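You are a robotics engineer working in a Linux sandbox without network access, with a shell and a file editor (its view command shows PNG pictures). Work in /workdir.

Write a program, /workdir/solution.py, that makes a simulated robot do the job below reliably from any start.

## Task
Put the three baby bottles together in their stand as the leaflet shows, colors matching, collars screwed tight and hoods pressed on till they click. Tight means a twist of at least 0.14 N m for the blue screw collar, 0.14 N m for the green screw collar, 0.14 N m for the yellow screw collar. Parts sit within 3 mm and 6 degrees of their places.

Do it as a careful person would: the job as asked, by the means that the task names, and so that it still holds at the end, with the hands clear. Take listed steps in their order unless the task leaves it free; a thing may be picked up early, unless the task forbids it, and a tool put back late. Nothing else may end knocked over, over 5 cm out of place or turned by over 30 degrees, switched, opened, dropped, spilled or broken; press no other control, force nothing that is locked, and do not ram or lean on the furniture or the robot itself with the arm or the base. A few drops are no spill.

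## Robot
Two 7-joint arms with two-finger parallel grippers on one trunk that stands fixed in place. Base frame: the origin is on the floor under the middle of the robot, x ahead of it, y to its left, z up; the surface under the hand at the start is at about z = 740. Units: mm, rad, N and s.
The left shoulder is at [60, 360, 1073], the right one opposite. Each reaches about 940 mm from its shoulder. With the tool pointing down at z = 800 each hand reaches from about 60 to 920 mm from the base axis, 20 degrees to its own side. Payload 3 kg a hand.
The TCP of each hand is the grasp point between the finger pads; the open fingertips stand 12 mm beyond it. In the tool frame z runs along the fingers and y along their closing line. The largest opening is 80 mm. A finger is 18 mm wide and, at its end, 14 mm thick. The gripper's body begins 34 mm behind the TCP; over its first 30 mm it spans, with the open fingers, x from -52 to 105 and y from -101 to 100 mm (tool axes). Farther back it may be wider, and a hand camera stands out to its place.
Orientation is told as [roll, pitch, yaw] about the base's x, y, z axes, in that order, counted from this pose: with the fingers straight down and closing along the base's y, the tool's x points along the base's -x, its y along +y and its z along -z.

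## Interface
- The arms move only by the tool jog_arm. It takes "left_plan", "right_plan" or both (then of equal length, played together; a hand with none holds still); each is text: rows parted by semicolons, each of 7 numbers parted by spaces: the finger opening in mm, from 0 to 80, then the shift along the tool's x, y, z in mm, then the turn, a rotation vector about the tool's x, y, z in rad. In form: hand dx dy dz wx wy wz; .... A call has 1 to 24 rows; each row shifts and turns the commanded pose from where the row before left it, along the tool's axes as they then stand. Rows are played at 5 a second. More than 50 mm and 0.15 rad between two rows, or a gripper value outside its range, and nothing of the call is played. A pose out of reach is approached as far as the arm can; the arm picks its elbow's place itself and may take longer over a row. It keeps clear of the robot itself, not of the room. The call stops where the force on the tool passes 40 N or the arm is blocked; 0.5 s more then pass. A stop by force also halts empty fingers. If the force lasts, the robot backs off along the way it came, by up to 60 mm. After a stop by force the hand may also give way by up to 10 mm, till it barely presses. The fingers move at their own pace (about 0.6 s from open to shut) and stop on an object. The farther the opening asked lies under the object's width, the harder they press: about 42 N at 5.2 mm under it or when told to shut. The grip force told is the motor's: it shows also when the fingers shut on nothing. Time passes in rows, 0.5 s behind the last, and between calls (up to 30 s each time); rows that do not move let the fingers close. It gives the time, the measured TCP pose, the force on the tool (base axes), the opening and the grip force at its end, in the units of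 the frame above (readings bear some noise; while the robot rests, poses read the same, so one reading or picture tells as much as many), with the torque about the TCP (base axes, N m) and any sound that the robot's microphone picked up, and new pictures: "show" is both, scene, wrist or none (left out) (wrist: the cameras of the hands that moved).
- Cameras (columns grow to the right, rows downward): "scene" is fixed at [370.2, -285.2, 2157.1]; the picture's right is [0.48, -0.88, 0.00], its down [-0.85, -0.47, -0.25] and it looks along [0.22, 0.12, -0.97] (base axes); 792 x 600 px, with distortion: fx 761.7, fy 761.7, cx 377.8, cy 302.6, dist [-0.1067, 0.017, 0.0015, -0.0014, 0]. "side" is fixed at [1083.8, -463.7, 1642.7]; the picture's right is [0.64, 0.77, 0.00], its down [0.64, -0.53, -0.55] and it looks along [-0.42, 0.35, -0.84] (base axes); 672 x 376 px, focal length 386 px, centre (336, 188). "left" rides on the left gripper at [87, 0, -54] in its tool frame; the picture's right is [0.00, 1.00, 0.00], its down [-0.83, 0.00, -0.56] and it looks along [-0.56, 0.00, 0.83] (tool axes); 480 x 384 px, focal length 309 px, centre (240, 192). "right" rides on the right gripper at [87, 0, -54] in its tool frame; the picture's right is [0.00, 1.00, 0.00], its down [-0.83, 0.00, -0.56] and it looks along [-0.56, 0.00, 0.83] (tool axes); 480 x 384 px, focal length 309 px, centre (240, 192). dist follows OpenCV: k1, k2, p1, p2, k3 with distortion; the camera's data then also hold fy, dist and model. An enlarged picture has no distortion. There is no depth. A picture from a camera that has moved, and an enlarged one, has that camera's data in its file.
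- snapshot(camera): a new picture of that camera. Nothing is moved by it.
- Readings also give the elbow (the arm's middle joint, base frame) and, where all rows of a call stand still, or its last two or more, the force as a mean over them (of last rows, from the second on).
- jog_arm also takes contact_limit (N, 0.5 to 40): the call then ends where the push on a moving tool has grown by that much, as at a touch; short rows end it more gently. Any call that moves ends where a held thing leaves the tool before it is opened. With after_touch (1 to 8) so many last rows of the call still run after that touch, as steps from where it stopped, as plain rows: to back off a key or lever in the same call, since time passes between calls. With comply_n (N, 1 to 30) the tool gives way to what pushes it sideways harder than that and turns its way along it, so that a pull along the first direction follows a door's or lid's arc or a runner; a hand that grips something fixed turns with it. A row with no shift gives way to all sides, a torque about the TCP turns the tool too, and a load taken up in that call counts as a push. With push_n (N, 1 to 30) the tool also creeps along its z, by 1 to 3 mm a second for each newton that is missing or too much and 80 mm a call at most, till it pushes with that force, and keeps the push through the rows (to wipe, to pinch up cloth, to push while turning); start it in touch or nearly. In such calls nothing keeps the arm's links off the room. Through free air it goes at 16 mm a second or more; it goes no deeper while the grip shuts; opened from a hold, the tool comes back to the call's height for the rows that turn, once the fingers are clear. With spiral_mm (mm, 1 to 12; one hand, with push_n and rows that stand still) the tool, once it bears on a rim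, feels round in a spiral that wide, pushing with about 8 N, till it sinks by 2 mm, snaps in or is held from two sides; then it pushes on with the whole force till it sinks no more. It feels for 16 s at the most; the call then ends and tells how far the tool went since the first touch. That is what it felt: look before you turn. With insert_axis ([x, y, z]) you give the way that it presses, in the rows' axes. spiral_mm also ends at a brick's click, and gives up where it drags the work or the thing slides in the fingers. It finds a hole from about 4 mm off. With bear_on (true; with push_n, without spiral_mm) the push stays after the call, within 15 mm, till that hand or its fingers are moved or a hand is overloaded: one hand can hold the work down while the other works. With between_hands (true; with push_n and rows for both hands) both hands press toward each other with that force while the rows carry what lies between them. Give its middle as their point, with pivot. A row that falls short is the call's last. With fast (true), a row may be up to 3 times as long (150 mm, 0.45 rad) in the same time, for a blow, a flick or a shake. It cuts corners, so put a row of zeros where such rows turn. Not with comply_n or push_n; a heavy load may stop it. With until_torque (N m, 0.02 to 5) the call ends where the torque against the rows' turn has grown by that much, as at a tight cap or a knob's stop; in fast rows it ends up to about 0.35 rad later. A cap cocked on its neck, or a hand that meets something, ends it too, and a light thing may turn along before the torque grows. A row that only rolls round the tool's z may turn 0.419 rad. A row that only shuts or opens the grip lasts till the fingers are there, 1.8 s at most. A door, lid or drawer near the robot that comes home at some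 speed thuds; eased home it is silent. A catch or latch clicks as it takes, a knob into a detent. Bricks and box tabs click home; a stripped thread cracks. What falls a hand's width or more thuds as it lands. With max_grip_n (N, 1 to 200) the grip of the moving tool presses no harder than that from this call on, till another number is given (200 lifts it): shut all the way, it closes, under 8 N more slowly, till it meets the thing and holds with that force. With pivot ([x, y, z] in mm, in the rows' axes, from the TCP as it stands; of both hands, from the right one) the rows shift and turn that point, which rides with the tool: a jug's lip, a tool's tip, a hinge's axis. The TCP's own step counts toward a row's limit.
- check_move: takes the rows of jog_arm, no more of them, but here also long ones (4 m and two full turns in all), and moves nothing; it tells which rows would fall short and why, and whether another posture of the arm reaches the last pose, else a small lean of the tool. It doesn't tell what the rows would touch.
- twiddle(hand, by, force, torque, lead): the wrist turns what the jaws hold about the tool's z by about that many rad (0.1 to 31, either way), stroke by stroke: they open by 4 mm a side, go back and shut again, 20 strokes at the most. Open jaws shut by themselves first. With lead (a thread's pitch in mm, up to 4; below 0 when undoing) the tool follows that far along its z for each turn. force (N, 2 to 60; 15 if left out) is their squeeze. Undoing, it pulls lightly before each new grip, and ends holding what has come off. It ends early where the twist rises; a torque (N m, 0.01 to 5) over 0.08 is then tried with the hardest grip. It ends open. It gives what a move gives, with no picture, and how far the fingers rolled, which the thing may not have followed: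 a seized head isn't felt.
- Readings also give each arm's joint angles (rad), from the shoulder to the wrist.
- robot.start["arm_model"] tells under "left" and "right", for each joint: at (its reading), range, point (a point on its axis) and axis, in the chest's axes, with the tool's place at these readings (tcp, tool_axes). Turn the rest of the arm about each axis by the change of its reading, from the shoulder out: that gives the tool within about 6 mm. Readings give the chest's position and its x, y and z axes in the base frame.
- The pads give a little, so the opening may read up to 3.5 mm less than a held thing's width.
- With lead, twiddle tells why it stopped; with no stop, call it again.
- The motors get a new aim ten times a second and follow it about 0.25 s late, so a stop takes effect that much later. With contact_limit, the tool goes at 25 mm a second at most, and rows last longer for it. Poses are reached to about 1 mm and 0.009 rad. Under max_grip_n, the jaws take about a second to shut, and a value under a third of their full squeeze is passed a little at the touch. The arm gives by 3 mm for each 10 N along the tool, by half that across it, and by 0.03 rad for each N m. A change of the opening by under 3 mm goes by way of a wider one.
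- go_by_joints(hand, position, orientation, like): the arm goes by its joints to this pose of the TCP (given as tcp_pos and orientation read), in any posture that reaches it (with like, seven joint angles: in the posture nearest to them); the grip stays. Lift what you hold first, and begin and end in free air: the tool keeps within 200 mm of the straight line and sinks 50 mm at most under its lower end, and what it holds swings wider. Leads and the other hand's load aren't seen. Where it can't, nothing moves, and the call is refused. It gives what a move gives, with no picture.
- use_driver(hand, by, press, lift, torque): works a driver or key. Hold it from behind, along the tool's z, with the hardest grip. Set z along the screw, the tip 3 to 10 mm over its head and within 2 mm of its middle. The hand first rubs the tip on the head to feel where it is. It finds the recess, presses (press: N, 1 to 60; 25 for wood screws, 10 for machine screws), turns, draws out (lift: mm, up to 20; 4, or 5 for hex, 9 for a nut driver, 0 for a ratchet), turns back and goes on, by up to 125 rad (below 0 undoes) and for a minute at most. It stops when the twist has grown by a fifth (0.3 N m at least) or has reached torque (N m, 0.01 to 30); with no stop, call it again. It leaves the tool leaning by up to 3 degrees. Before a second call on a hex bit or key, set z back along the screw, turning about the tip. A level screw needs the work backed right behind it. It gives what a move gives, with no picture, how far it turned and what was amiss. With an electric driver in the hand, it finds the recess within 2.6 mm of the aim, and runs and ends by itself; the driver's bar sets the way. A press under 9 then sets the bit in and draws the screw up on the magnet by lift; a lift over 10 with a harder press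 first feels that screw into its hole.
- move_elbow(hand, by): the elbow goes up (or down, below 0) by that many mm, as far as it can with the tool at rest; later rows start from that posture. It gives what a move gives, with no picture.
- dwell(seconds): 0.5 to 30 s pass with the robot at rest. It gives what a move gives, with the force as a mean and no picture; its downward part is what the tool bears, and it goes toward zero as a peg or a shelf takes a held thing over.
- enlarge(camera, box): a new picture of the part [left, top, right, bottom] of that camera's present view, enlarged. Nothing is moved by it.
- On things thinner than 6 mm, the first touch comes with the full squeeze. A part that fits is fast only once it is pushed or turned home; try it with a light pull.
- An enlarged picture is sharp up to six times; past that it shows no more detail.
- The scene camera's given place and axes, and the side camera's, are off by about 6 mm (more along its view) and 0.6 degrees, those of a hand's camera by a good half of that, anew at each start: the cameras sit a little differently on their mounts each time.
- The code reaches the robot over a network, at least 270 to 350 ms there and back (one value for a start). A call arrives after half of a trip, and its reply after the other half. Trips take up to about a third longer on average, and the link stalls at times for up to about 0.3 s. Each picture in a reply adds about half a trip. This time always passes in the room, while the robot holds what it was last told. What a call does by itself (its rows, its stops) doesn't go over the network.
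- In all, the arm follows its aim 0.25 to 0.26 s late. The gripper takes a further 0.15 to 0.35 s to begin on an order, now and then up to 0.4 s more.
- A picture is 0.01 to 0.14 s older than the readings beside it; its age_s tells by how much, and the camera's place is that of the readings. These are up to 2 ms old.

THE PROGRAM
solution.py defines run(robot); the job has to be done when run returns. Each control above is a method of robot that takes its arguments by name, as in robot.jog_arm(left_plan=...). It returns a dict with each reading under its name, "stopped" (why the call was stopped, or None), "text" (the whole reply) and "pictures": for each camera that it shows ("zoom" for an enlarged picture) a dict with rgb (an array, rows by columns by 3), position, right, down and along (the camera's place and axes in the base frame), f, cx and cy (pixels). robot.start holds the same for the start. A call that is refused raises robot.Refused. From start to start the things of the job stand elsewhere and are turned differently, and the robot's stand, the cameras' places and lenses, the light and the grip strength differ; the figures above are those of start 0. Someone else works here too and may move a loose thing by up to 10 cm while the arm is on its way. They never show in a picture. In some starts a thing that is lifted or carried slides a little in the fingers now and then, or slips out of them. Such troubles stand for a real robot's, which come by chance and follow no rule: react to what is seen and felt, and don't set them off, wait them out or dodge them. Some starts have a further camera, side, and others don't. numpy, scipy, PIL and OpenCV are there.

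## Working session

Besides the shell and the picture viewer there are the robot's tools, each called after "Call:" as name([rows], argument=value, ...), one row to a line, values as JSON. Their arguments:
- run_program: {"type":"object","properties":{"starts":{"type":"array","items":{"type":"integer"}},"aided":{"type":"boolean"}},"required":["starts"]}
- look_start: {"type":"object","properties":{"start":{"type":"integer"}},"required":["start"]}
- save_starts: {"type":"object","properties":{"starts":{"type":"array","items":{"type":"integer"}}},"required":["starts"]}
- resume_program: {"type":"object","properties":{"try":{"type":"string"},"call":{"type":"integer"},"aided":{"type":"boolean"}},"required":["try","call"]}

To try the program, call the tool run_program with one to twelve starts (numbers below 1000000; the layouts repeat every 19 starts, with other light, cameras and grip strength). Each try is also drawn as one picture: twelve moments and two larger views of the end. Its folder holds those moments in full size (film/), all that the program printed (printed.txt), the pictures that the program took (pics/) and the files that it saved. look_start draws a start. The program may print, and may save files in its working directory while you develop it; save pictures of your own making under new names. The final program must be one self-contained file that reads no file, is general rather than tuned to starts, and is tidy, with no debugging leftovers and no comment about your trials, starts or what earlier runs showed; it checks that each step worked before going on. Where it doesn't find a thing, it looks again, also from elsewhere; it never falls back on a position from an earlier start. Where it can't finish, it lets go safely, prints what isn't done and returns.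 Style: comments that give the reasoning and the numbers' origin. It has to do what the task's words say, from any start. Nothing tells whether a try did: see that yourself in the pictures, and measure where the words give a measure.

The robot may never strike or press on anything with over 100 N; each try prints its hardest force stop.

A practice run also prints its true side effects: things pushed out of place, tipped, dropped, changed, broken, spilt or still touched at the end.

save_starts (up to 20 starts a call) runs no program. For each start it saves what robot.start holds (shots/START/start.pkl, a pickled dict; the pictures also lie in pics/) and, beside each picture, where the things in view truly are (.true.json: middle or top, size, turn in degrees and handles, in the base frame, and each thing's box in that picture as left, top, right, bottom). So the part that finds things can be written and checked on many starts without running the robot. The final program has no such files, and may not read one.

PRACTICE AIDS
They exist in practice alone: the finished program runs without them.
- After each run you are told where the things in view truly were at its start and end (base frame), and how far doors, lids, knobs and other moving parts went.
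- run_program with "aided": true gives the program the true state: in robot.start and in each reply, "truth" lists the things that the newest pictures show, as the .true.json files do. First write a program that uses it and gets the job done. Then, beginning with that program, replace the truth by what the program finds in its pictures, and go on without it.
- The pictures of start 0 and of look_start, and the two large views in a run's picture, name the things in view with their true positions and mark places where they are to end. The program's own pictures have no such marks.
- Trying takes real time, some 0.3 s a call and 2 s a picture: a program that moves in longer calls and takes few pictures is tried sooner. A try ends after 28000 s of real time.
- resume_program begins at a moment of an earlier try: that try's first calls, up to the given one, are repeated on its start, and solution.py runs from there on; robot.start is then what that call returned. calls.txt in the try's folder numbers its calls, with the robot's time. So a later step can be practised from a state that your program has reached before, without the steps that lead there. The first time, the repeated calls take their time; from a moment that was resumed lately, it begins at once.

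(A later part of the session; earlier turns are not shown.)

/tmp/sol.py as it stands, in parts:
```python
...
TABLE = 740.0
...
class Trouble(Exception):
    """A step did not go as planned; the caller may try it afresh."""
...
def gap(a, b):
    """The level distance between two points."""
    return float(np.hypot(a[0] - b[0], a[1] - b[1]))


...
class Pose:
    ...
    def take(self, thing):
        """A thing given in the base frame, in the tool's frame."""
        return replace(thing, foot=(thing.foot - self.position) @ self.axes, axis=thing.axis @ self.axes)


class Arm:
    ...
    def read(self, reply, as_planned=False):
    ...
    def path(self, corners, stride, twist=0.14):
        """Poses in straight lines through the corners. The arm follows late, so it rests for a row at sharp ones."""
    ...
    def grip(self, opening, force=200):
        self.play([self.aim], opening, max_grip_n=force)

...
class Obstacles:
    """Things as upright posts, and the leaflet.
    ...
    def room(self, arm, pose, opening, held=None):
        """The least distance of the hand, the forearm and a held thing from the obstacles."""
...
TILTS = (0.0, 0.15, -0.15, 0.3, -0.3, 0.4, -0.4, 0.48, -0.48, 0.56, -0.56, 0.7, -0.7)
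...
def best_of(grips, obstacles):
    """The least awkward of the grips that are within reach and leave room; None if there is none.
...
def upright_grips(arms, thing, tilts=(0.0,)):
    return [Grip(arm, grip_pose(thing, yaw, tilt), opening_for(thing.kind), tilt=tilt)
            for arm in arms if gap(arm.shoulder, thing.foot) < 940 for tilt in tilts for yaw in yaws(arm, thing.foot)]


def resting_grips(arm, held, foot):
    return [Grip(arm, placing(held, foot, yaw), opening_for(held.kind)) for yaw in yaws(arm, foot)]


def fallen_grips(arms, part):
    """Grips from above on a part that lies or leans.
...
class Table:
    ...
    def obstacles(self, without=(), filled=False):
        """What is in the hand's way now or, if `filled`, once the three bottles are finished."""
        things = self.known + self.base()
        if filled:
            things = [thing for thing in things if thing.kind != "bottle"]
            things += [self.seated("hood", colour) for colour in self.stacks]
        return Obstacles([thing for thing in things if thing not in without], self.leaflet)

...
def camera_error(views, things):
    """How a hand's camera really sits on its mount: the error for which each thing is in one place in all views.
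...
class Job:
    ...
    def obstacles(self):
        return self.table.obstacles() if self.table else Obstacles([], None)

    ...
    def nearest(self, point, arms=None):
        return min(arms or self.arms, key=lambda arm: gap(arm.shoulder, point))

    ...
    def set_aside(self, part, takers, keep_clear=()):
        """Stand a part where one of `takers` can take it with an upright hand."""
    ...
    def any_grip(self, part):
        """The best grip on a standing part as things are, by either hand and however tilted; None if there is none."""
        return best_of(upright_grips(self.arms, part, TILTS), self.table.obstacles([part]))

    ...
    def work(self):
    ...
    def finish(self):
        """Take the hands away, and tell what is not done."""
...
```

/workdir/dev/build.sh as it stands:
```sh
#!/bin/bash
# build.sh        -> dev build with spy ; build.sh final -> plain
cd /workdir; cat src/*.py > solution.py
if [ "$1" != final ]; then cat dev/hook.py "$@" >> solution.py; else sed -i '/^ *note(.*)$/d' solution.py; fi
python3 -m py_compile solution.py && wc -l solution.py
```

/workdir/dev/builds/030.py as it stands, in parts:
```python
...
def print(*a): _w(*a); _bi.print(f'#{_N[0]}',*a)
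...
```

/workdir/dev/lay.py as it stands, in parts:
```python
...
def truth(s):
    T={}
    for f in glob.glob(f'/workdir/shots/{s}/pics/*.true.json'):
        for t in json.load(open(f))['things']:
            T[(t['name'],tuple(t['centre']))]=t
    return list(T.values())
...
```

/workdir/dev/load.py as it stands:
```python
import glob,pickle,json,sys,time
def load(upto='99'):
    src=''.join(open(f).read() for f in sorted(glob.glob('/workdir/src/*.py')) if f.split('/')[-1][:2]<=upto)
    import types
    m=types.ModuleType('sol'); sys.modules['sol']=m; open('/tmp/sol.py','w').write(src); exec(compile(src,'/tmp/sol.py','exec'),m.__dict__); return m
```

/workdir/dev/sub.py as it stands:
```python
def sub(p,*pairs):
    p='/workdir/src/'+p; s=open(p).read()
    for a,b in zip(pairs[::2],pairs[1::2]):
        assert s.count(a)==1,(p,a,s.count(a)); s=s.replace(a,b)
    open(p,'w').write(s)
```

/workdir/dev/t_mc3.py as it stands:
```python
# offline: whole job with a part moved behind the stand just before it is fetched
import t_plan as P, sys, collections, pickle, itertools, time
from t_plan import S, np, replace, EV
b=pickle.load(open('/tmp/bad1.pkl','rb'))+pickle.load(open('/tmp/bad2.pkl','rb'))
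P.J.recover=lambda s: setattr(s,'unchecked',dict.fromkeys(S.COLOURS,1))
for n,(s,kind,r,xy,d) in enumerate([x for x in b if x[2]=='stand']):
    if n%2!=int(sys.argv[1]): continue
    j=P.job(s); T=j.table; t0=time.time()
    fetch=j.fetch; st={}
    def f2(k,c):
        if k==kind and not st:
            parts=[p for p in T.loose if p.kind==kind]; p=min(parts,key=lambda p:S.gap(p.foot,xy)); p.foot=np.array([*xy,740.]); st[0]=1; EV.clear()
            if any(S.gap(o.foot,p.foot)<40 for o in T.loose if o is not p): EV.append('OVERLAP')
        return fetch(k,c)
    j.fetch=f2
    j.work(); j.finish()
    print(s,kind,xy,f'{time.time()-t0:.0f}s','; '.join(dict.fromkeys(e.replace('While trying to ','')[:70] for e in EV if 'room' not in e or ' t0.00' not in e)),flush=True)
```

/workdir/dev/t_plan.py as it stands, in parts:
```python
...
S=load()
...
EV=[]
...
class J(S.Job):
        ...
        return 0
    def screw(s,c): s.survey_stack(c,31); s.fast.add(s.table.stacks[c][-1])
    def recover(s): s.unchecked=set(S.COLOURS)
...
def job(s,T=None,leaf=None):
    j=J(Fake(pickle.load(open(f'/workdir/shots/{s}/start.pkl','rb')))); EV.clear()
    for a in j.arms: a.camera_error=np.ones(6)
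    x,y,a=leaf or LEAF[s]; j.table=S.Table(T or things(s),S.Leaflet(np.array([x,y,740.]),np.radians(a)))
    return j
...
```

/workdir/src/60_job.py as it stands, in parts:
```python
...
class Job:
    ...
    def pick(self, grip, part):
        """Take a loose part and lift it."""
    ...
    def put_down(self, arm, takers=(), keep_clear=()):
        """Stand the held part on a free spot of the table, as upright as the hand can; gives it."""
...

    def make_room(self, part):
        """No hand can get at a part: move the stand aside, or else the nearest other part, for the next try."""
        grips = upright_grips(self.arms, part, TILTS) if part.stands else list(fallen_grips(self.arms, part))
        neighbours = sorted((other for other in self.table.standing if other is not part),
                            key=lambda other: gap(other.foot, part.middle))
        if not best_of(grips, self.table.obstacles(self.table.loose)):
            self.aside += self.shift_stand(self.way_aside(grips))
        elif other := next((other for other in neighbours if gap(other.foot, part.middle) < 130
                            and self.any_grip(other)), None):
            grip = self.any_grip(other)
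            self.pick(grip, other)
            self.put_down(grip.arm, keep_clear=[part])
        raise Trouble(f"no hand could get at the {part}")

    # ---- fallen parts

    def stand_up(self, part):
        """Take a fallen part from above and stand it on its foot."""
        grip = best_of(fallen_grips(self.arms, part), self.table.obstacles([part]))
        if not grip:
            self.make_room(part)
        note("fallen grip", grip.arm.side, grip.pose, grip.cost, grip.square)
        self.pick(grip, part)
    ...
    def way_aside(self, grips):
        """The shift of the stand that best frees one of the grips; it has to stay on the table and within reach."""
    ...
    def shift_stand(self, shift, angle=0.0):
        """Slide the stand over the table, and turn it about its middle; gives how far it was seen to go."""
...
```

```bash
cd /workdir/dev; sleep 200; tail -n +12 /tmp/mc3a.txt; tail -n +14 /tmp/mc3b.txt; cat > t_mc4.py <<'EOF'
import t_plan as P, sys
from t_plan import S, np, replace, EV
P.J.recover=lambda s: setattr(s,'unchecked',dict.fromkeys(S.COLOURS,1))
s,kind,xy=13,'nipple',[841.,96.]
j=P.job(s); T=j.table
fetch=j.fetch; st={}
def f2(k,c):
    if k==kind and not st:
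        parts=[p for p in T.loose if p.kind==kind]; p=min(parts,key=lambda p:S.gap(p.foot,xy)); p.foot=np.array([*xy,740.]); st[0]=p; EV.clear()
    return fetch(k,c)
j.fetch=f2
mr=j.make_room
def mr2(part):
    g=S.upright_grips(j.arms,part,S.TILTS)
    a=S.best_of(g,T.obstacles(T.loose)); b=j.any_grip(part)
    print('make_room',part.foot,a and (a.arm.side,a.tilt,round(a.cost,1),round(a.pose.yaw,2)),b and b.tilt,[(str(o),round(S.gap(o.foot,part.foot)),bool(j.any_grip(o))) for o in T.loose if S.gap(o.foot,part.foot)<220])
    return mr(part)
j.make_room=mr2
S.PATIENCE=2
j.work()
EOF
python3 t_mc4.py
```

```text
1 nipple [876.0, -23.0] 57s put the nipple on the yellow bottle: the part is out of reach.; gC->676,112; Not done: put the nipple on the yellow bottle; put the collar on the y
2 nipple [865.0, -116.0] 14s STAND [-21.  21.] 0.00; put the nipple on the green bottle: no hand could get at the nipple.; aNr t0.40 room14; aN->802,-196; bC->620,28; yHl t0.15 room14; yH->634,154; STAND [ 21. -21.] 0.00
7 nipple [812.0, -91.0] 19s gBr t0.15 room2; STAND [-42. -42.] 0.00; put the nipple on the yellow bottle: no hand could get at the nipple.; aNr t0.15 room12; aN->788,-84; gC->746,0; bH->690,98; yH->690,98; STAND [42. 42.] 0.00
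7 nipple [886.0, -162.0] 18s STAND [-42.  42.] 0.00; put the nipple on the yellow bottle: no hand could get at the nipple.; aNr t0.48 room6; aN->816,-182; gC->718,42; yH->690,98; STAND [ 42. -42.] 0.00
10 collar [849.0, 24.0] 17s STAND [-42.  42.] 0.00; put the collar on the blue bottle: no hand could get at the blue colla; bCr t0.70 room17; bC->732,-28; yC->704,-70; gH->606,-196; STAND [ 42. -42.] 0.00
11 nipple [872.0, 75.0] 25s STAND [-71. -71.] 0.00; put the nipple on the yellow bottle: no hand could get at the nipple.; bHl t0.15 room37; bH->774,154; aNl t0.48 room9; aN->690,84; STAND [71. 71.] 0.00
13 nipple [864.0, 111.0] 23s bC->592,-210; gBr t0.15 room2; STAND [  -0. -100.] 0.00; put the nipple on the yellow bottle: no hand could get at the nipple.; aNl t0.40 room16; aN->662,112; yH->662,126; STAND [ -0. 100.] 0.00
13 nipple [802.0, -1.0] 24s gC->606,294; STAND [-71.  71.] 0.00; put the nipple on the yellow bottle: no hand could get at the nipple.; aNr t0.30 room13; aN->760,-28; STAND [ 71. -71.] 0.00
14 collar [901.0, -128.0] 27s gC->662,126; put the collar on the yellow bottle: the part is out of reach.; Not done: put the collar on the yellow bottle; put the hood on the yel
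7 nipple [859.0, -114.0] 17s STAND [-42.  42.] 0.00; put the nipple on the yellow bottle: no hand could get at the nipple.; aNr t0.40 room5; aN->816,-182; gC->718,42; yH->690,98; STAND [ 42. -42.] 0.00
7 nipple [892.0, -264.0] 19s gBr t0.15 room2; STAND [ 0. 30.] 0.00; put the nipple on the yellow bottle: no hand could get at the nipple.; aNr t0.40 room12; aN->830,-280; gCl t0.15 room15; gC->676,42; bH->690,98; yH->690,98; STAND [ -0. -30.] 0.00
10 collar [860.0, 19.0] 38s put the collar on the blue bottle: the part is out of reach.; yC->704,-70; gH->606,-196; Not done: put the collar on the blue bottle; put the hood on the blue 
11 collar [886.0, -59.0] 51s bC->634,-154; STAND [  0. 100.] 0.00; put the collar on the green bottle: no hand could get at the green col; gCr t0.70 room9; gC->676,-112; put the hood on the blue bottle: no hand can get at the stand.; gH->634,-154; Not done: put the hood on the blue bottle.
13 nipple [845.0, 96.0] 22s gBr t0.15 room2; STAND [ -0. -30.] 0.00; put the nipple on the yellow bottle: no hand could get at the nipple.; Not done: put the nipple on the yellow bottle; put the collar on the y
13 nipple [843.0, 87.0] 19s gC->592,224; STAND [-100.    0.] 0.00; put the nipple on the yellow bottle: no hand could get at the nipple.; aNl t0.30 room16; aN->774,84; STAND [100.  -0.] 0.00
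18 nipple [818.0, -18.0] 21s STAND [-100.    0.] 0.00; put the nipple on the yellow bottle: no hand could get at the nipple.; aNr t0.48 room16; aN->774,-56; yCr t0.15 room46; yC->830,-336; bHl t0.30 room13; bH->830,378; STAND [100.  -0.] 0.00
make_room [841.  96. 740.] None None [('nipple', 0, False), ('yellow hood', 144, True)]
make_room [841.  96. 740.] ('left', 0.3, np.float64(10.3), np.float64(-0.96)) None [('nipple', 0, False), ('yellow hood', 144, True)]
```

```bash
cd /workdir/dev; pkill -f t_mc3; python3 - <<'EOF'
from sub import sub
s=open('/workdir/src/60_job.py').read()
a=s.index('    def make_room(self, part):'); b=s.index('    # ---- fallen parts')
sub('60_job.py', s[a:b],
'''    def make_room(self, part):
        """No hand can get at a part: move the stand or another part out of the way for the next try."""
        grips = upright_grips(self.arms, part, TILTS) if part.stands else list(fallen_grips(self.arms, part))
        wanted = best_of(grips, self.table.obstacles(self.table.loose))
        if wanted:
            others = [other for other in self.table.standing if other is not part]
            others.sort(key=lambda other: Obstacles([other], None).room(wanted.arm, wanted.pose, wanted.opening))
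            for other in others[:3]:
                if grip := self.any_grip(other):
                    self.pick(grip, other)
                    self.put_down(grip.arm, keep_clear=[part, other])
                    break
        else:
            self.aside += self.shift_stand(self.way_aside(grips))
        raise Trouble(f"no hand could get at the {part}")

''')
EOF
sed -i 's/def screw(s,c): s.survey_stack(c,31); /def screw(s,c): s.survey_stack(c,31); s.caught.add(s.table.stacks[c][-1]); /' t_plan.py
sed -i 's/^P.J.recover=.*/&\nS.PATIENCE=4/' t_mc3.py
(timeout 2000 python3 t_mc3.py 0 > /tmp/mc3a.txt 2>&1 &) ; (timeout 2000 python3 t_mc3.py 1 > /tmp/mc3b.txt 2>&1 &); sleep 570; cat /tmp/mc3a.txt /tmp/mc3b.txt | grep -c . ; cat /tmp/mc3a.txt /tmp/mc3b.txt | grep -e 'Not done' -e Error -e '^13 '
```

```text
41
7 nipple [914.0, -215.0] 18s put the nipple on the yellow bottle: the part is out of reach.; gC->732,28; bH->690,98; Not done: put the nipple on the yellow bottle; put the collar on the y
13 nipple [800.0, -1.0] 20s gC->606,294; STAND [-71.  71.] 0.00; put the nipple on the yellow bottle: no hand could get at the nipple.; aNr t0.30 room13; aN->760,-28; STAND [ 71. -71.] 0.00
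14 collar [824.0, -42.0] 36s gC->662,126; put the collar on the yellow bottle: the part is out of reach.; Not done: put the collar on the yellow bottle; put the hood on the yel
1 nipple [876.0, -23.0] 26s put the nipple on the yellow bottle: the part is out of reach.; gC->676,112; Not done: put the nipple on the yellow bottle; put the collar on the y
13 nipple [864.0, 111.0] 19s bC->592,-210; gBr t0.15 room2; STAND [  -0. -100.] 0.00; put the nipple on the yellow bottle: no hand could get at the nipple.; aNl t0.40 room16; aN->662,112; yH->662,126; STAND [ -0. 100.] 0.00
13 nipple [802.0, -1.0] 24s gC->606,294; STAND [-71.  71.] 0.00; put the nipple on the yellow bottle: no hand could get at the nipple.; aNr t0.30 room13; aN->760,-28; STAND [ 71. -71.] 0.00
14 collar [901.0, -128.0] 26s gC->662,126; put the collar on the yellow bottle: the part is out of reach.; Not done: put the collar on the yellow bottle; put the hood on the yel
18 nipple [865.0, 19.0] 33s put the nipple on the yellow bottle: the part is out of reach.; bC->620,-112; bHl t0.30 room13; bH->830,378; Not done: put the nipple on the yellow bottle; put the collar on the y
13 nipple [841.0, 96.0] 18s STAND [-30.   0.] 0.00; put the nipple on the yellow bottle: no hand could get at the nipple.; yH->662,280; aNl t0.30 room8; aN->760,182; STAND [30. -0.] 0.00
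14 collar [850.0, -41.0] 28s gC->662,126; put the collar on the yellow bottle: the part is out of reach.; Not done: put the collar on the yellow bottle; put the hood on the yel
2 nipple [901.0, -92.0] 21s put the nipple on the green bottle: the part is out of reach.; put the nipple on the yellow bottle: the part is out of reach.; bC->634,0; Not done: put the nipple on the green bottle; put the nipple on the ye
10 collar [860.0, 19.0] 24s put the collar on the blue bottle: the part is out of reach.; yC->704,-70; gH->606,-196; Not done: put the collar on the blue bottle; put the hood on the blue 
13 nipple [845.0, 96.0] 19s gBr t0.15 room2; STAND [ -0. -30.] 0.00; put the nipple on the yellow bottle: no hand could get at the nipple.; yH->662,182; aNl t0.48 room8; aN->760,182; STAND [-0. 30.] 0.00
13 nipple [843.0, 87.0] 18s gC->592,224; STAND [-100.    0.] 0.00; put the nipple on the yellow bottle: no hand could get at the nipple.; aNl t0.30 room16; aN->774,84; STAND [100.  -0.] 0.00
```

```bash
cd /workdir/dev; python3 - <<'EOF'
import sys; sys.path.insert(0,'.')
from lay import truth
for s in (1,7,13,18,2): print(s,[t['centre'] for t in truth(s) if 'stand' in t['name']])
EOF
cat > y5.py <<'EOF'
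# a part is put behind the stand first
def _run(robot):
    job=Job(robot); sp=robot.start['truth']
    st=[t for t in sp if 'stand' in t['name']][0]['centre']
    kind,xy=min(CASES,key=lambda c:gap(c[0],st))[1:]
    chores=job.chores; done=[]; target=np.array([*xy,TABLE]); hem=job.hemmed_in
    job.hemmed_in=lambda p: gap(p.foot,target)>20 and hem(p)
    def hide():
        parts=[p for p in job.table.standing if p.kind==kind]; part=min(parts,key=lambda p:gap(p.foot,target))
        arm=job.nearest(target)
        g=best_of(upright_grips([arm],part),job.table.obstacles([part]))
        if not g: job.set_aside(part,[arm]); return
        job.pick(g,part)
        job.resting_place=lambda arm,held,*a: (target,best_of(resting_grips(arm,held,target),job.table.obstacles()))
        try: job.put_down(arm)
        finally: del job.resting_place
        done.append(1); print('hidden',part)
    def mine():
        if job.table and all(a.camera_error.any() for a in job.arms) and not done and not any(a.held for a in job.arms) and not any(p.lost for p in job.table.loose):
            yield 'hide',hide
        yield from chores()
    job.chores=mine
    try: job.work()
    finally: job.chores=chores; job.finish()
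EOF
```

```text
1 [[698.0, -123.0, 754.0]]
7 [[726.0, -170.0, 754.0]]
13 [[703.0, 18.0, 754.0]]
18 [[737.0, -6.0, 754.0]]
2 [[755.0, -34.0, 754.0]]
```

```bash
cd /workdir; echo "CASES=[((698,-123),'nipple',(834,-40)),((726,-170),'collar',(835,-46)),((703,18),'nipple',(802,-1)),((737,-6),'nipple',(818,-18))]" >> dev/y5.py; dev/build.sh dev/y5.py
```

```text
2213 solution.py
```

Call:
run_program(starts=[1,7,13,18], aided=true)

```text
start 1: the program ran to its end; ended at 97 s after 38 calls; force stops 0; side effects: none; picture: runs/036_start1/film.png
truly, at the start (base frame, mm): baby bottle stand middle [698.0, -123.0, 754.0], turned -89.0 degrees; blue baby bottle middle [588.0, -111.0, 794.0], turned -167.0 degrees; bottle nipple middle [601.0, 41.0, 761.0], turned 58.0 degrees; green baby bottle middle [811.0, -176.0, 794.0], turned -81.0 degrees; bottle nipple middle [778.0, -32.0, 761.0], turned -165.0 degrees; yellow baby bottle middle [734.0, -469.0, 794.0], turned 36.0 degrees; bottle nipple middle [611.0, -188.0, 761.0], turned 147.0 degrees; blue screw collar middle [593.0, -353.0, 748.0], turned 143.0 degrees; blue bottle hood middle [650.0, 347.0, 762.0], turned -50.0 degrees; green screw collar middle [811.0, 196.0, 748.0], turned 15.0 degrees; green bottle hood middle [581.0, -268.0, 762.0], turned 172.0 degrees; yellow screw collar middle [784.0, -351.0, 748.0], turned 96.0 degrees; yellow bottle hood middle [561.0, 162.0, 762.0], turned -49.0 degrees
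truly, at the end (base frame, mm): baby bottle stand middle [698.0, -123.0, 754.0], turned -89.0 degrees; blue baby bottle middle [588.0, -111.0, 794.0], turned -167.0 degrees; bottle nipple middle [601.0, 41.0, 761.0], turned 58.0 degrees; green baby bottle middle [811.0, -176.0, 794.0], turned -81.0 degrees; bottle nipple middle [779.0, -32.0, 761.0], turned -165.0 degrees; yellow baby bottle middle [734.0, -469.0, 794.0], turned 36.0 degrees; bottle nipple middle [611.0, -188.0, 761.0], turned 147.0 degrees; blue screw collar middle [593.0, -353.0, 748.0], turned 143.0 degrees; blue bottle hood middle [650.0, 347.0, 762.0], turned -50.0 degrees; green screw collar middle [811.0, 196.0, 748.0], turned 15.0 degrees; green bottle hood middle [581.0, -268.0, 762.0], turned 172.0 degrees; yellow screw collar middle [784.0, -351.0, 748.0], turned 96.0 degrees; yellow bottle hood middle [561.0, 162.0, 762.0], turned -49.0 degrees
#38 Not done: put the blue bottle in its ring; put the green bottle in its ring; put the yellow bottle in its ring; put the nipple on the blue bottle; put the collar on the blue bottle; put the hood on the blue bottle; put the nipple on the green bottle; put the collar on the green bottle; put the hood on the green bottle; put the nipple on the yellow bottle; put the collar on the yellow bottle; put the hood on the yellow bottle.
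#38 Traceback (most recent call last):
  File "solution.py", line 2185, in run
    try: _run(spy)
         ~~~~^^^^^
  File "solution.py", line 2211, in _run
    try: job.work()
         ~~~~~~~~^^
  File "solution.py", line 2108, in work
    method(*arguments)
    ~~~~~~^^^^^^^^^^^^
  File "solution.py", line 2203, in hide
    try: job.put_down(arm)
         ~~~~~~~~~~~~^^^^^
  File "solution.py", line 1651, in put_down
    self.go(arm, grip.pose.shifted(HOVER * UP))
                 ^^^^^^^^^
AttributeError: 'NoneType' object has no attribute 'pose'

#38 cpu 20 wall 114

start 7: the program ran to its end; ended at 131 s after 54 calls; force stops 0; side effects: none; picture: runs/036_start7/film.png
truly, at the start (base frame, mm): baby bottle stand middle [726.0, -170.0, 754.0], turned -94.0 degrees; blue baby bottle middle [893.0, 163.0, 794.0], turned -121.0 degrees; bottle nipple middle [831.0, -179.0, 761.0], turned -107.0 degrees; green baby bottle middle [643.0, -420.0, 794.0], turned 10.0 degrees; bottle nipple middle [843.0, -291.0, 761.0], turned 90.0 degrees; yellow baby bottle middle [732.0, -346.0, 794.0], turned 153.0 degrees; bottle nipple middle [650.0, 39.0, 761.0], turned -36.0 degrees; blue screw collar middle [686.0, -524.0, 748.0], turned -166.0 degrees; blue bottle hood middle [696.0, 120.0, 762.0], turned -22.0 degrees; green screw collar middle [760.0, 20.0, 748.0], turned -6.0 degrees; green bottle hood middle [797.0, -496.0, 762.0], turned 88.0 degrees; yellow screw collar middle [827.0, -379.0, 748.0], turned -88.0 degrees; yellow bottle hood middle [711.0, 256.0, 762.0], turned 91.0 degrees
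truly, at the end (base frame, mm): baby bottle stand middle [726.0, -170.0, 754.0], turned -94.0 degrees; blue baby bottle middle [893.0, 163.0, 794.0], turned -121.0 degrees; bottle nipple middle [831.0, -179.0, 761.0], turned -107.0 degrees; green baby bottle middle [643.0, -420.0, 794.0], turned 10.0 degrees; bottle nipple middle [843.0, -291.0, 761.0], turned 90.0 degrees; yellow baby bottle middle [732.0, -346.0, 794.0], turned 153.0 degrees; bottle nipple middle [650.0, 39.0, 761.0], turned -36.0 degrees; blue screw collar middle [686.0, -524.0, 748.0], turned -166.0 degrees; blue bottle hood middle [696.0, 120.0, 762.0], turned -22.0 degrees; green screw collar middle [730.0, 27.0, 748.0], turned -6.0 degrees; green bottle hood middle [797.0, -496.0, 762.0], turned 88.0 degrees; yellow screw collar middle [827.0, -379.0, 748.0], turned -88.0 degrees; yellow bottle hood middle [711.0, 256.0, 762.0], turned 91.0 degrees
#54 Not done: put the yellow bottle in its ring; put the green bottle in its ring; put the blue bottle in its ring; put the nipple on the yellow bottle; put the collar on the yellow bottle; put the hood on the yellow bottle; put the nipple on the green bottle; put the collar on the green bottle; put the hood on the green bottle; put the nipple on the blue bottle; put the collar on the blue bottle; put the hood on the blue bottle.
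#54 Traceback (most recent call last):
  File "solution.py", line 2185, in run
    try: _run(spy)
         ~~~~^^^^^
  File "solution.py", line 2211, in _run
    try: job.work()
         ~~~~~~~~^^
  File "solution.py", line 2108, in work
    method(*arguments)
    ~~~~~~^^^^^^^^^^^^
  File "solution.py", line 2203, in hide
    try: job.put_down(arm)
         ~~~~~~~~~~~~^^^^^
  File "solution.py", line 1651, in put_down
    self.go(arm, grip.pose.shifted(HOVER * UP))
                 ^^^^^^^^^
AttributeError: 'NoneType' object has no attribute 'pose'

#54 cpu 23 wall 152

start 13: the program ran to its end; ended at 187 s after 79 calls; force stops 0; side effects: none; picture: runs/036_start13/film.png
truly, at the start (base frame, mm): baby bottle stand middle [703.0, 18.0, 754.0], turned -90.0 degrees; blue baby bottle middle [597.0, 264.0, 794.0], turned -10.0 degrees; bottle nipple middle [699.0, 262.0, 761.0], turned -39.0 degrees; green baby bottle middle [763.0, -196.0, 794.0], turned 87.0 degrees; bottle nipple middle [647.0, -240.0, 761.0], turned -83.0 degrees; yellow baby bottle middle [785.0, -303.0, 794.0], turned 6.0 degrees; bottle nipple middle [788.0, 83.0, 761.0], turned -93.0 degrees; blue screw collar middle [633.0, -162.0, 748.0], turned 129.0 degrees; blue bottle hood middle [579.0, 376.0, 762.0], turned 118.0 degrees; green screw collar middle [576.0, 55.0, 748.0], turned 15.0 degrees; green bottle hood middle [683.0, -342.0, 762.0], turned -9.0 degrees; yellow screw collar middle [569.0, -288.0, 748.0], turned 99.0 degrees; yellow bottle hood middle [779.0, 226.0, 762.0], turned -123.0 degrees
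truly, at the end (base frame, mm): baby bottle stand middle [703.0, 18.0, 754.0], turned -90.0 degrees; blue baby bottle middle [597.0, 264.0, 794.0], turned -10.0 degrees; bottle nipple middle [588.0, 125.0, 761.0], turned -55.0 degrees; green baby bottle middle [763.0, -196.0, 794.0], turned 87.0 degrees; bottle nipple middle [647.0, -240.0, 761.0], turned -83.0 degrees; yellow baby bottle middle [785.0, -303.0, 794.0], turned 6.0 degrees; bottle nipple middle [579.0, 209.0, 752.0], turned -138.0 degrees; blue screw collar middle [633.0, -162.0, 748.0], turned 129.0 degrees; blue bottle hood middle [579.0, 376.0, 762.0], turned 118.0 degrees; green screw collar middle [576.0, 55.0, 748.0], turned 15.0 degrees; green bottle hood middle [683.0, -342.0, 762.0], turned -9.0 degrees; yellow screw collar middle [569.0, -288.0, 748.0], turned 99.0 degrees; yellow bottle hood middle [779.0, 226.0, 762.0], turned -123.0 degrees
#36 EVENT [605, 181, 831, 0] -> nipple [579, 209, 752] t109
#36 While trying to hide: the nipple slipped in the left hand.
#79 Not done: stand up the nipple; put the blue bottle in its ring; put the green bottle in its ring; put the yellow bottle in its ring; put the nipple on the blue bottle; put the collar on the blue bottle; put the hood on the blue bottle; put the nipple on the green bottle; put the collar on the green bottle; put the hood on the green bottle; put the nipple on the yellow bottle; put the collar on the yellow bottle; put the hood on the yellow bottle.
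#79 Traceback (most recent call last):
  File "solution.py", line 2185, in run
    try: _run(spy)
         ~~~~^^^^^
  File "solution.py", line 2211, in _run
    try: job.work()
         ~~~~~~~~^^
  File "solution.py", line 2108, in work
    method(*arguments)
    ~~~~~~^^^^^^^^^^^^
  File "solution.py", line 2203, in hide
    try: job.put_down(arm)
         ~~~~~~~~~~~~^^^^^
  File "solution.py", line 1651, in put_down
    self.go(arm, grip.pose.shifted(HOVER * UP))
                 ^^^^^^^^^
AttributeError: 'NoneType' object has no attribute 'pose'

#79 cpu 31 wall 202

start 18: the program ran to its end; ended at 136 s after 54 calls; force stops 0; side effects: none; picture: runs/036_start18/film.png
truly, at the start (base frame, mm): baby bottle stand middle [737.0, -6.0, 754.0], turned -93.0 degrees; blue baby bottle middle [620.0, 381.0, 794.0], turned -123.0 degrees; bottle nipple middle [617.0, -84.0, 761.0], turned -163.0 degrees; green baby bottle middle [826.0, -265.0, 794.0], turned 117.0 degrees; bottle nipple middle [867.0, -68.0, 761.0], turned 167.0 degrees; yellow baby bottle middle [709.0, -172.0, 794.0], turned -10.0 degrees; bottle nipple middle [626.0, 78.0, 761.0], turned -162.0 degrees; blue screw collar middle [717.0, -254.0, 748.0], turned 2.0 degrees; blue bottle hood middle [887.0, 409.0, 762.0], turned 136.0 degrees; green screw collar middle [737.0, 194.0, 748.0], turned 104.0 degrees; green bottle hood middle [607.0, -194.0, 762.0], turned -130.0 degrees; yellow screw collar middle [860.0, -389.0, 748.0], turned 31.0 degrees; yellow bottle hood middle [851.0, 301.0, 762.0], turned 19.0 degrees
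truly, at the end (base frame, mm): baby bottle stand middle [737.0, -6.0, 754.0], turned -93.0 degrees; blue baby bottle middle [620.0, 381.0, 794.0], turned -123.0 degrees; bottle nipple middle [618.0, -84.0, 761.0], turned -163.0 degrees; green baby bottle middle [826.0, -265.0, 794.0], turned 117.0 degrees; bottle nipple middle [634.0, 155.0, 761.0], turned 119.0 degrees; yellow baby bottle middle [709.0, -172.0, 794.0], turned -10.0 degrees; bottle nipple middle [626.0, 78.0, 761.0], turned -162.0 degrees; blue screw collar middle [717.0, -254.0, 748.0], turned 2.0 degrees; blue bottle hood middle [887.0, 409.0, 762.0], turned 136.0 degrees; green screw collar middle [737.0, 194.0, 748.0], turned 104.0 degrees; green bottle hood middle [607.0, -194.0, 762.0], turned -130.0 degrees; yellow screw collar middle [860.0, -389.0, 748.0], turned 31.0 degrees; yellow bottle hood middle [851.0, 301.0, 762.0], turned 19.0 degrees
#54 Not done: put the blue bottle in its ring; put the green bottle in its ring; put the yellow bottle in its ring; put the nipple on the blue bottle; put the collar on the blue bottle; put the hood on the blue bottle; put the nipple on the green bottle; put the collar on the green bottle; put the hood on the green bottle; put the nipple on the yellow bottle; put the collar on the yellow bottle; put the hood on the yellow bottle.
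#54 Traceback (most recent call last):
  File "solution.py", line 2185, in run
    try: _run(spy)
         ~~~~^^^^^
  File "solution.py", line 2211, in _run
    try: job.work()
         ~~~~~~~~^^
  File "solution.py", line 2108, in work
    method(*arguments)
    ~~~~~~^^^^^^^^^^^^
  File "solution.py", line 2203, in hide
    try: job.put_down(arm)
         ~~~~~~~~~~~~^^^^^
  File "solution.py", line 1651, in put_down
    self.go(arm, grip.pose.shifted(HOVER * UP))
                 ^^^^^^^^^
AttributeError: 'NoneType' object has no attribute 'pose'

#54 cpu 23 wall 153
```

```bash
cd /workdir/dev; python3 - <<'EOF'
s=open('y5.py').read()
s=s.replace('''        arm=job.nearest(target)
        g=best_of(upright_grips([arm],part),job.table.obstacles([part]))
''','''        want=best_of(upright_grips(job.arms,replace(part,foot=target),TILTS[:9]),job.table.obstacles([part])); arm=want.arm
        g=best_of(upright_grips([arm],part,(want.tilt,)),job.table.obstacles([part]))
''')
open('y5.py','w').write(s)
EOF
cat > /tmp/t.py <<'EOF'
import sys; sys.path.insert(0,'/workdir/dev')
import t_plan as P
from t_plan import S,np,replace
for s,kind,xy in ((1,'nipple',(834,-40)),(7,'collar',(835,-46)),(13,'nipple',(802,-1)),(18,'nipple',(818,-18))):
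    job=P.job(s); target=np.array([*xy,740.])
    parts=[p for p in job.table.standing if p.kind==kind]; part=min(parts,key=lambda p:S.gap(p.foot,target))
    want=S.best_of(S.upright_grips(job.arms,replace(part,foot=target),S.TILTS[:9]),job.table.obstacles([part]))
    g=want and S.best_of(S.upright_grips([want.arm],part,(want.tilt,)),job.table.obstacles([part]))
    put=g and S.best_of(S.resting_grips(g.arm,g.pose.take(part),target),job.table.obstacles([part]))
    print(s,want and (want.arm.side,want.tilt,want.cost),g and g.cost,put and put.cost)
EOF
python3 /tmp/t.py
```

```text
1 ('right', 0.4, np.float64(5.955913639561359)) 9.081001451855549 1.9559136395613592
7 ('right', 0.48, np.float64(5.871902754903827)) None None
13 ('left', -0.3, np.float64(6.878097245096171)) 6.428097245096172 3.8780972450961713
18 ('right', 0.3, np.float64(7.272247502711693)) None None
```

```bash
cd /workdir/dev; python3 - <<'EOF'
s=open('y5.py').read()
a=s.index("        parts=[p for"); b=s.index("        job.pick(g,part)")
s=s[:a]+'''        opts=[]
        for part in [p for p in job.table.standing if p.kind==kind]:
            for arm in job.arms:
                for tilt in TILTS[3:9]:
                    g=best_of(upright_grips([arm],part,(tilt,)),job.table.obstacles([part]))
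                    put=g and best_of(resting_grips(arm,g.pose.take(part),target),job.table.obstacles([part]))
                    if put: opts.append((g.cost+put.cost+gap(part.foot,target)/50,g,part))
        _,g,part=min(opts,key=lambda o:o[0]); arm=g.arm
'''+s[b:]
open('y5.py','w').write(s)
EOF
cat > /tmp/t.py <<'EOF'
import sys; sys.path.insert(0,'/workdir/dev')
import t_plan as P
from t_plan import S,np,replace
globals().update({k:v for k,v in vars(S).items() if not k.startswith('__') and k!='print'})
for s,kind,xy in ((1,'nipple',(834,-40)),(7,'collar',(835,-46)),(13,'nipple',(802,-1)),(18,'nipple',(818,-18))):
        job=P.job(s); target=np.array([*xy,740.])
        opts=[]
        for part in [p for p in job.table.standing if p.kind==kind]:
            for arm in job.arms:
                for tilt in TILTS[3:9]:
                    g=best_of(upright_grips([arm],part,(tilt,)),job.table.obstacles([part]))
                    put=g and best_of(resting_grips(arm,g.pose.take(part),target),job.table.obstacles([part]))
                    if put: opts.append((g.cost+put.cost+gap(part.foot,target)/50,g,part))
        print(s,[(round(o[0]),o[1].tilt,o[2].foot[:2]) for o in sorted(opts,key=lambda o:o[0])[:2]])
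EOF
python3 /tmp/t.py; cd ..; dev/build.sh dev/y5.py
```

```text
1 [(11, 0.3, array([778., -32.])), (12, 0.4, array([778., -32.]))]
7 [(13, -0.4, array([760.,  20.])), (14, -0.48, array([760.,  20.]))]
13 [(12, -0.3, array([788.,  83.])), (13, -0.4, array([788.,  83.]))]
18 [(12, 0.3, array([626.,  78.])), (12, -0.3, array([626.,  78.]))]
2217 solution.py
```

Call:
run_program(starts=[1,7,13,18], aided=true)

```text
start 1: the program ran to its end; ended at 1387 s after 635 calls; force stops 0; side effects: none; picture: runs/037_start1/film.png
truly, at the start (base frame, mm): baby bottle stand middle [698.0, -123.0, 754.0], turned -89.0 degrees; blue baby bottle middle [588.0, -111.0, 794.0], turned -167.0 degrees; bottle nipple middle [601.0, 41.0, 761.0], turned 58.0 degrees; green baby bottle middle [811.0, -176.0, 794.0], turned -81.0 degrees; bottle nipple middle [778.0, -32.0, 761.0], turned -165.0 degrees; yellow baby bottle middle [734.0, -469.0, 794.0], turned 36.0 degrees; bottle nipple middle [611.0, -188.0, 761.0], turned 147.0 degrees; blue screw collar middle [593.0, -353.0, 748.0], turned 143.0 degrees; blue bottle hood middle [650.0, 347.0, 762.0], turned -50.0 degrees; green screw collar middle [811.0, 196.0, 748.0], turned 15.0 degrees; green bottle hood middle [581.0, -268.0, 762.0], turned 172.0 degrees; yellow screw collar middle [784.0, -351.0, 748.0], turned 96.0 degrees; yellow bottle hood middle [561.0, 162.0, 762.0], turned -49.0 degrees
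truly, at the end (base frame, mm): baby bottle stand middle [693.0, -115.0, 754.0], turned -88.0 degrees; blue baby bottle middle [690.0, -39.0, 800.0], turned -168.0 degrees; bottle nipple middle [690.0, -39.0, 869.0], turned 46.0 degrees; green baby bottle middle [692.0, -115.0, 800.0], turned -45.0 degrees; bottle nipple middle [696.0, -192.0, 869.0], turned -157.0 degrees; yellow baby bottle middle [695.0, -192.0, 800.0], turned 93.0 degrees; bottle nipple middle [692.0, -114.0, 869.0], turned 139.0 degrees; blue screw collar middle [690.0, -39.0, 852.0], turned -132.0 degrees; blue bottle hood middle [690.0, -39.0, 877.0], turned -79.0 degrees; green screw collar middle [692.0, -115.0, 852.0], turned -22.0 degrees; green bottle hood middle [692.0, -115.0, 877.0], turned -150.0 degrees; yellow screw collar middle [695.0, -192.0, 852.0], turned 130.0 degrees; yellow bottle hood middle [695.0, -192.0, 877.0], turned -55.0 degrees
#44 hidden nipple
#141 EVENT [698, -199, 800, 1] -> yellow bottle [639, -145, 800] t0
#141 EVENT [696, -47, 800, 1] -> blue bottle [634, 7, 800] t0
#141 EVENT [696, -47, 869, 0] -> nipple [634, 8, 869] t0
#141 EVENT [698, -123, 800, 0] -> green bottle [634, -63, 802] t8
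#147 While trying to put the nipple on the yellow bottle: no hand could get at the nipple.
#170 While trying to check the green bottle: the nipple wasn't seen to sit in its place.
#190 EVENT [832, -42, 761, 0] -> nipple [832, 10, 761] t0
#192 While trying to put the nipple on the yellow bottle: the fingers shut to 0.0 mm on the nipple.
#212 While trying to put the nipple on the yellow bottle: the nipple was not where it had been.
#589 EVENT [634, 10, 800, 1] -> blue bottle [675, -25, 800] t0
#589 EVENT [633, 10, 869, 0] -> nipple [674, -25, 869] t0
#589 EVENT [634, 10, 852, 1] -> blue collar [675, -25, 852] t0
#589 EVENT [638, -141, 869, 0] -> nipple [680, -178, 869] t0
#589 EVENT [638, -141, 800, 0] -> yellow bottle [680, -177, 800] t0
#589 EVENT [633, 11, 877, 0] -> blue hood [675, -25, 877] t0
#589 EVENT [638, -141, 852, 0] -> yellow collar [680, -177, 852] t0
#589 EVENT [638, -142, 878, 0] -> yellow hood [680, -177, 877] t0
#589 EVENT [634, -65, 754, 0] -> bottle stand [677, -101, 754] t0 y-88
#589 EVENT [636, -65, 800, 0] -> green bottle [683, -106, 803] t10
#607 While trying to check the green bottle: the green hood wasn't seen to sit in its place.
#627 EVENT [675, -25, 800, 0] -> blue bottle [690, -39, 800] t0
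#627 EVENT [680, -178, 869, 0] -> nipple [695, -192, 869] t0
#627 EVENT [680, -177, 800, 0] -> yellow bottle [695, -192, 800] t0
#627 EVENT [675, -25, 852, 0] -> blue collar [690, -39, 852] t0
#627 EVENT [675, -25, 877, 0] -> blue hood [690, -39, 877] t0
#627 EVENT [680, -177, 852, 0] -> yellow collar [695, -192, 852] t0
#627 EVENT [680, -177, 877, 0] -> yellow hood [695, -192, 877] t0
#627 EVENT [677, -101, 754, 0] -> bottle stand [693, -115, 754] t0 y-88
#627 EVENT [674, -25, 869, 0] -> nipple [690, -39, 869] t0
#627 EVENT [676, -100, 800, 1] -> green bottle [695, -118, 801] t4
#635 All three bottles are put together.
#635 cpu 71 wall 1784

start 7: the program ran to its end; ended at 1272 s after 600 calls; force stops 0; side effects: none; picture: runs/037_start7/film.png
truly, at the start (base frame, mm): baby bottle stand middle [726.0, -170.0, 754.0], turned -94.0 degrees; blue baby bottle middle [893.0, 163.0, 794.0], turned -121.0 degrees; bottle nipple middle [831.0, -179.0, 761.0], turned -107.0 degrees; green baby bottle middle [643.0, -420.0, 794.0], turned 10.0 degrees; bottle nipple middle [843.0, -291.0, 761.0], turned 90.0 degrees; yellow baby bottle middle [732.0, -346.0, 794.0], turned 153.0 degrees; bottle nipple middle [650.0, 39.0, 761.0], turned -36.0 degrees; blue screw collar middle [686.0, -524.0, 748.0], turned -166.0 degrees; blue bottle hood middle [696.0, 120.0, 762.0], turned -22.0 degrees; green screw collar middle [760.0, 20.0, 748.0], turned -6.0 degrees; green bottle hood middle [797.0, -496.0, 762.0], turned 88.0 degrees; yellow screw collar middle [827.0, -379.0, 748.0], turned -88.0 degrees; yellow bottle hood middle [711.0, 256.0, 762.0], turned 91.0 degrees
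truly, at the end (base frame, mm): baby bottle stand middle [724.0, -172.0, 754.0], turned -94.0 degrees; blue baby bottle middle [730.0, -97.0, 800.0], turned -130.0 degrees; bottle nipple middle [730.0, -97.0, 869.0], turned 111.0 degrees; green baby bottle middle [724.0, -172.0, 800.0], turned 63.0 degrees; bottle nipple middle [725.0, -171.0, 869.0], turned 92.0 degrees; yellow baby bottle middle [718.0, -248.0, 800.0], turned 151.0 degrees; bottle nipple middle [719.0, -248.0, 869.0], turned -71.0 degrees; blue screw collar middle [730.0, -97.0, 852.0], turned -119.0 degrees; blue bottle hood middle [730.0, -97.0, 877.0], turned -22.0 degrees; green screw collar middle [724.0, -172.0, 852.0], turned 26.0 degrees; green bottle hood middle [724.0, -172.0, 877.0], turned 138.0 degrees; yellow screw collar middle [718.0, -248.0, 852.0], turned -69.0 degrees; yellow bottle hood middle [718.0, -248.0, 877.0], turned 67.0 degrees
#43 hidden green collar
#263 EVENT [724, -170, 869, 0] -> nipple [689, -137, 869] t0
#263 EVENT [728, -97, 800, 0] -> blue bottle [689, -137, 800] t0
#263 EVENT [724, -171, 800, 0] -> green bottle [684, -213, 800] t0
#263 EVENT [720, -247, 800, 1] -> yellow bottle [679, -289, 800] t0
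#263 EVENT [720, -247, 852, 1] -> yellow collar [679, -289, 852] t0
#263 EVENT [729, -96, 869, 1] -> nipple [679, -289, 869] t0
#267 While trying to put the collar on the green bottle: no hand could get at the green collar.
#475 EVENT [711, 256, 762, 0] -> yellow hood [677, 191, 762] t0
#476 While trying to put the hood on the yellow bottle: the yellow hood was not where it had been.
#593 EVENT [688, -212, 869, 1] -> nipple [719, -248, 869] t0
#593 EVENT [693, -136, 800, 1] -> blue bottle [730, -97, 800] t0
#593 EVENT [681, -288, 800, 0] -> yellow bottle [718, -249, 800] t0
#593 EVENT [693, -136, 877, 0] -> blue hood [730, -97, 877] t0
#593 EVENT [681, -288, 852, 0] -> yellow collar [718, -249, 852] t0
#593 EVENT [681, -288, 877, 0] -> yellow hood [718, -249, 877] t0
#593 EVENT [686, -212, 754, 0] -> bottle stand [724, -172, 754] t0 y-94
#593 EVENT [693, -137, 852, 0] -> blue collar [730, -97, 852] t0
#593 EVENT [687, -212, 800, 1] -> green bottle [725, -171, 801] t1
#593 EVENT [682, -288, 869, 0] -> nipple [730, -97, 869] t0
#600 All three bottles are put together.
#600 cpu 63 wall 1678

start 13: the program ran to its end; ended at 1210 s after 575 calls; force stops 0; side effects: none; picture: runs/037_start13/film.png
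truly, at the start (base frame, mm): baby bottle stand middle [703.0, 18.0, 754.0], turned -90.0 degrees; blue baby bottle middle [597.0, 264.0, 794.0], turned -10.0 degrees; bottle nipple middle [699.0, 262.0, 761.0], turned -39.0 degrees; green baby bottle middle [763.0, -196.0, 794.0], turned 87.0 degrees; bottle nipple middle [647.0, -240.0, 761.0], turned -83.0 degrees; yellow baby bottle middle [785.0, -303.0, 794.0], turned 6.0 degrees; bottle nipple middle [788.0, 83.0, 761.0], turned -93.0 degrees; blue screw collar middle [633.0, -162.0, 748.0], turned 129.0 degrees; blue bottle hood middle [579.0, 376.0, 762.0], turned 118.0 degrees; green screw collar middle [576.0, 55.0, 748.0], turned 15.0 degrees; green bottle hood middle [683.0, -342.0, 762.0], turned -9.0 degrees; yellow screw collar middle [569.0, -288.0, 748.0], turned 99.0 degrees; yellow bottle hood middle [779.0, 226.0, 762.0], turned -123.0 degrees
truly, at the end (base frame, mm): baby bottle stand middle [703.0, 18.0, 754.0], turned -90.0 degrees; blue baby bottle middle [703.0, 95.0, 800.0], turned -26.0 degrees; bottle nipple middle [703.0, 94.0, 869.0], turned -58.0 degrees; green baby bottle middle [703.0, 18.0, 800.0], turned 80.0 degrees; bottle nipple middle [703.0, 19.0, 869.0], turned -46.0 degrees; yellow baby bottle middle [703.0, -59.0, 800.0], turned 39.0 degrees; bottle nipple middle [703.0, -59.0, 869.0], turned -31.0 degrees; blue screw collar middle [703.0, 95.0, 852.0], turned 124.0 degrees; blue bottle hood middle [703.0, 95.0, 877.0], turned 83.0 degrees; green screw collar middle [703.0, 18.0, 852.0], turned -33.0 degrees; green bottle hood middle [703.0, 18.0, 877.0], turned 27.0 degrees; yellow screw collar middle [703.0, -59.0, 852.0], turned 128.0 degrees; yellow bottle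 hood middle [703.0, -59.0, 877.0], turned -160.0 degrees
#44 hidden nipple
#168 EVENT [703, 95, 800, 1] -> blue bottle [640, 161, 800] t0
#168 EVENT [701, 94, 869, 0] -> nipple [640, 161, 869] t0
#168 EVENT [701, 17, 800, 0] -> green bottle [636, 85, 801] t2
#168 EVENT [702, -59, 800, 0] -> yellow bottle [638, 9, 800] t0
#173 While trying to put the nipple on the yellow bottle: no hand could get at the nipple.
#566 EVENT [641, 87, 869, 0] -> nipple [703, 94, 869] t0
#566 EVENT [643, 162, 800, 1] -> blue bottle [703, 95, 800] t0
#566 EVENT [643, 162, 852, 1] -> blue collar [703, 95, 852] t0
#566 EVENT [642, 163, 877, 0] -> blue hood [703, 95, 877] t0
#566 EVENT [639, 87, 754, 0] -> bottle stand [703, 18, 754] t0 y-90
#566 EVENT [641, 87, 800, 0] -> green bottle [704, 18, 800] t0
#566 EVENT [638, 10, 852, 0] -> yellow collar [703, -59, 852] t0
#566 EVENT [638, 10, 877, 0] -> yellow hood [703, -59, 877] t0
#566 EVENT [639, 11, 800, 0] -> yellow bottle [703, -59, 800] t0
#566 EVENT [642, 162, 869, 0] -> nipple [703, -59, 869] t0
#575 All three bottles are put together.
#575 cpu 69 wall 1615

start 18: the program ran to its end; ended at 1253 s after 581 calls; force stops 0; side effects: none; picture: runs/037_start18/film.png
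truly, at the start (base frame, mm): baby bottle stand middle [737.0, -6.0, 754.0], turned -93.0 degrees; blue baby bottle middle [620.0, 381.0, 794.0], turned -123.0 degrees; bottle nipple middle [617.0, -84.0, 761.0], turned -163.0 degrees; green baby bottle middle [826.0, -265.0, 794.0], turned 117.0 degrees; bottle nipple middle [867.0, -68.0, 761.0], turned 167.0 degrees; yellow baby bottle middle [709.0, -172.0, 794.0], turned -10.0 degrees; bottle nipple middle [626.0, 78.0, 761.0], turned -162.0 degrees; blue screw collar middle [717.0, -254.0, 748.0], turned 2.0 degrees; blue bottle hood middle [887.0, 409.0, 762.0], turned 136.0 degrees; green screw collar middle [737.0, 194.0, 748.0], turned 104.0 degrees; green bottle hood middle [607.0, -194.0, 762.0], turned -130.0 degrees; yellow screw collar middle [860.0, -389.0, 748.0], turned 31.0 degrees; yellow bottle hood middle [851.0, 301.0, 762.0], turned 19.0 degrees
truly, at the end (base frame, mm): baby bottle stand middle [739.0, -5.0, 754.0], turned -96.0 degrees; blue baby bottle middle [746.0, 71.0, 800.0], turned -161.0 degrees; bottle nipple middle [738.0, -4.0, 869.0], turned -170.0 degrees; green baby bottle middle [738.0, -5.0, 800.0], turned 156.0 degrees; bottle nipple middle [746.0, 70.0, 869.0], turned -99.0 degrees; yellow baby bottle middle [731.0, -81.0, 800.0], turned 7.0 degrees; bottle nipple middle [732.0, -81.0, 869.0], turned -162.0 degrees; blue screw collar middle [746.0, 71.0, 852.0], turned 18.0 degrees; blue bottle hood middle [746.0, 71.0, 877.0], turned 139.0 degrees; green screw collar middle [738.0, -5.0, 852.0], turned 41.0 degrees; green bottle hood middle [738.0, -5.0, 877.0], turned -125.0 degrees; yellow screw collar middle [731.0, -81.0, 852.0], turned 73.0 degrees; yellow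 bottle hood middle [731.0, -81.0, 877.0], turned -19.0 degrees
#42 hidden nipple
#157 EVENT [739, 68, 800, 0] -> blue bottle [674, 133, 800] t0
#157 EVENT [740, 68, 869, 1] -> nipple [674, 133, 869] t0
#157 EVENT [729, -85, 800, 0] -> yellow bottle [663, -20, 800] t0
#157 EVENT [735, -9, 800, 0] -> green bottle [667, 57, 801] t1
#162 While trying to put the nipple on the yellow bottle: no hand could get at the nipple.
#573 EVENT [663, -17, 852, 1] -> yellow collar [724, -74, 852] t0
#573 EVENT [662, -16, 800, 1] -> yellow bottle [724, -74, 800] t0
#573 EVENT [663, -17, 869, 0] -> nipple [725, -74, 869] t0
#573 EVENT [662, -16, 877, 0] -> yellow hood [724, -74, 877] t0
#573 EVENT [674, 136, 800, 0] -> blue bottle [738, 78, 800] t0
#573 EVENT [674, 135, 852, 0] -> blue collar [738, 78, 852] t0
#573 EVENT [674, 135, 877, 1] -> blue hood [738, 78, 877] t0
#573 EVENT [667, 59, 754, 0] -> bottle stand [732, 2, 754] t0 y-95
#573 EVENT [668, 60, 800, 0] -> green bottle [733, -1, 801] t3
#573 EVENT [674, 135, 869, 0] -> nipple [739, 78, 869] t0
#581 All three bottles are put together.
#581 cpu 65 wall 1686
```

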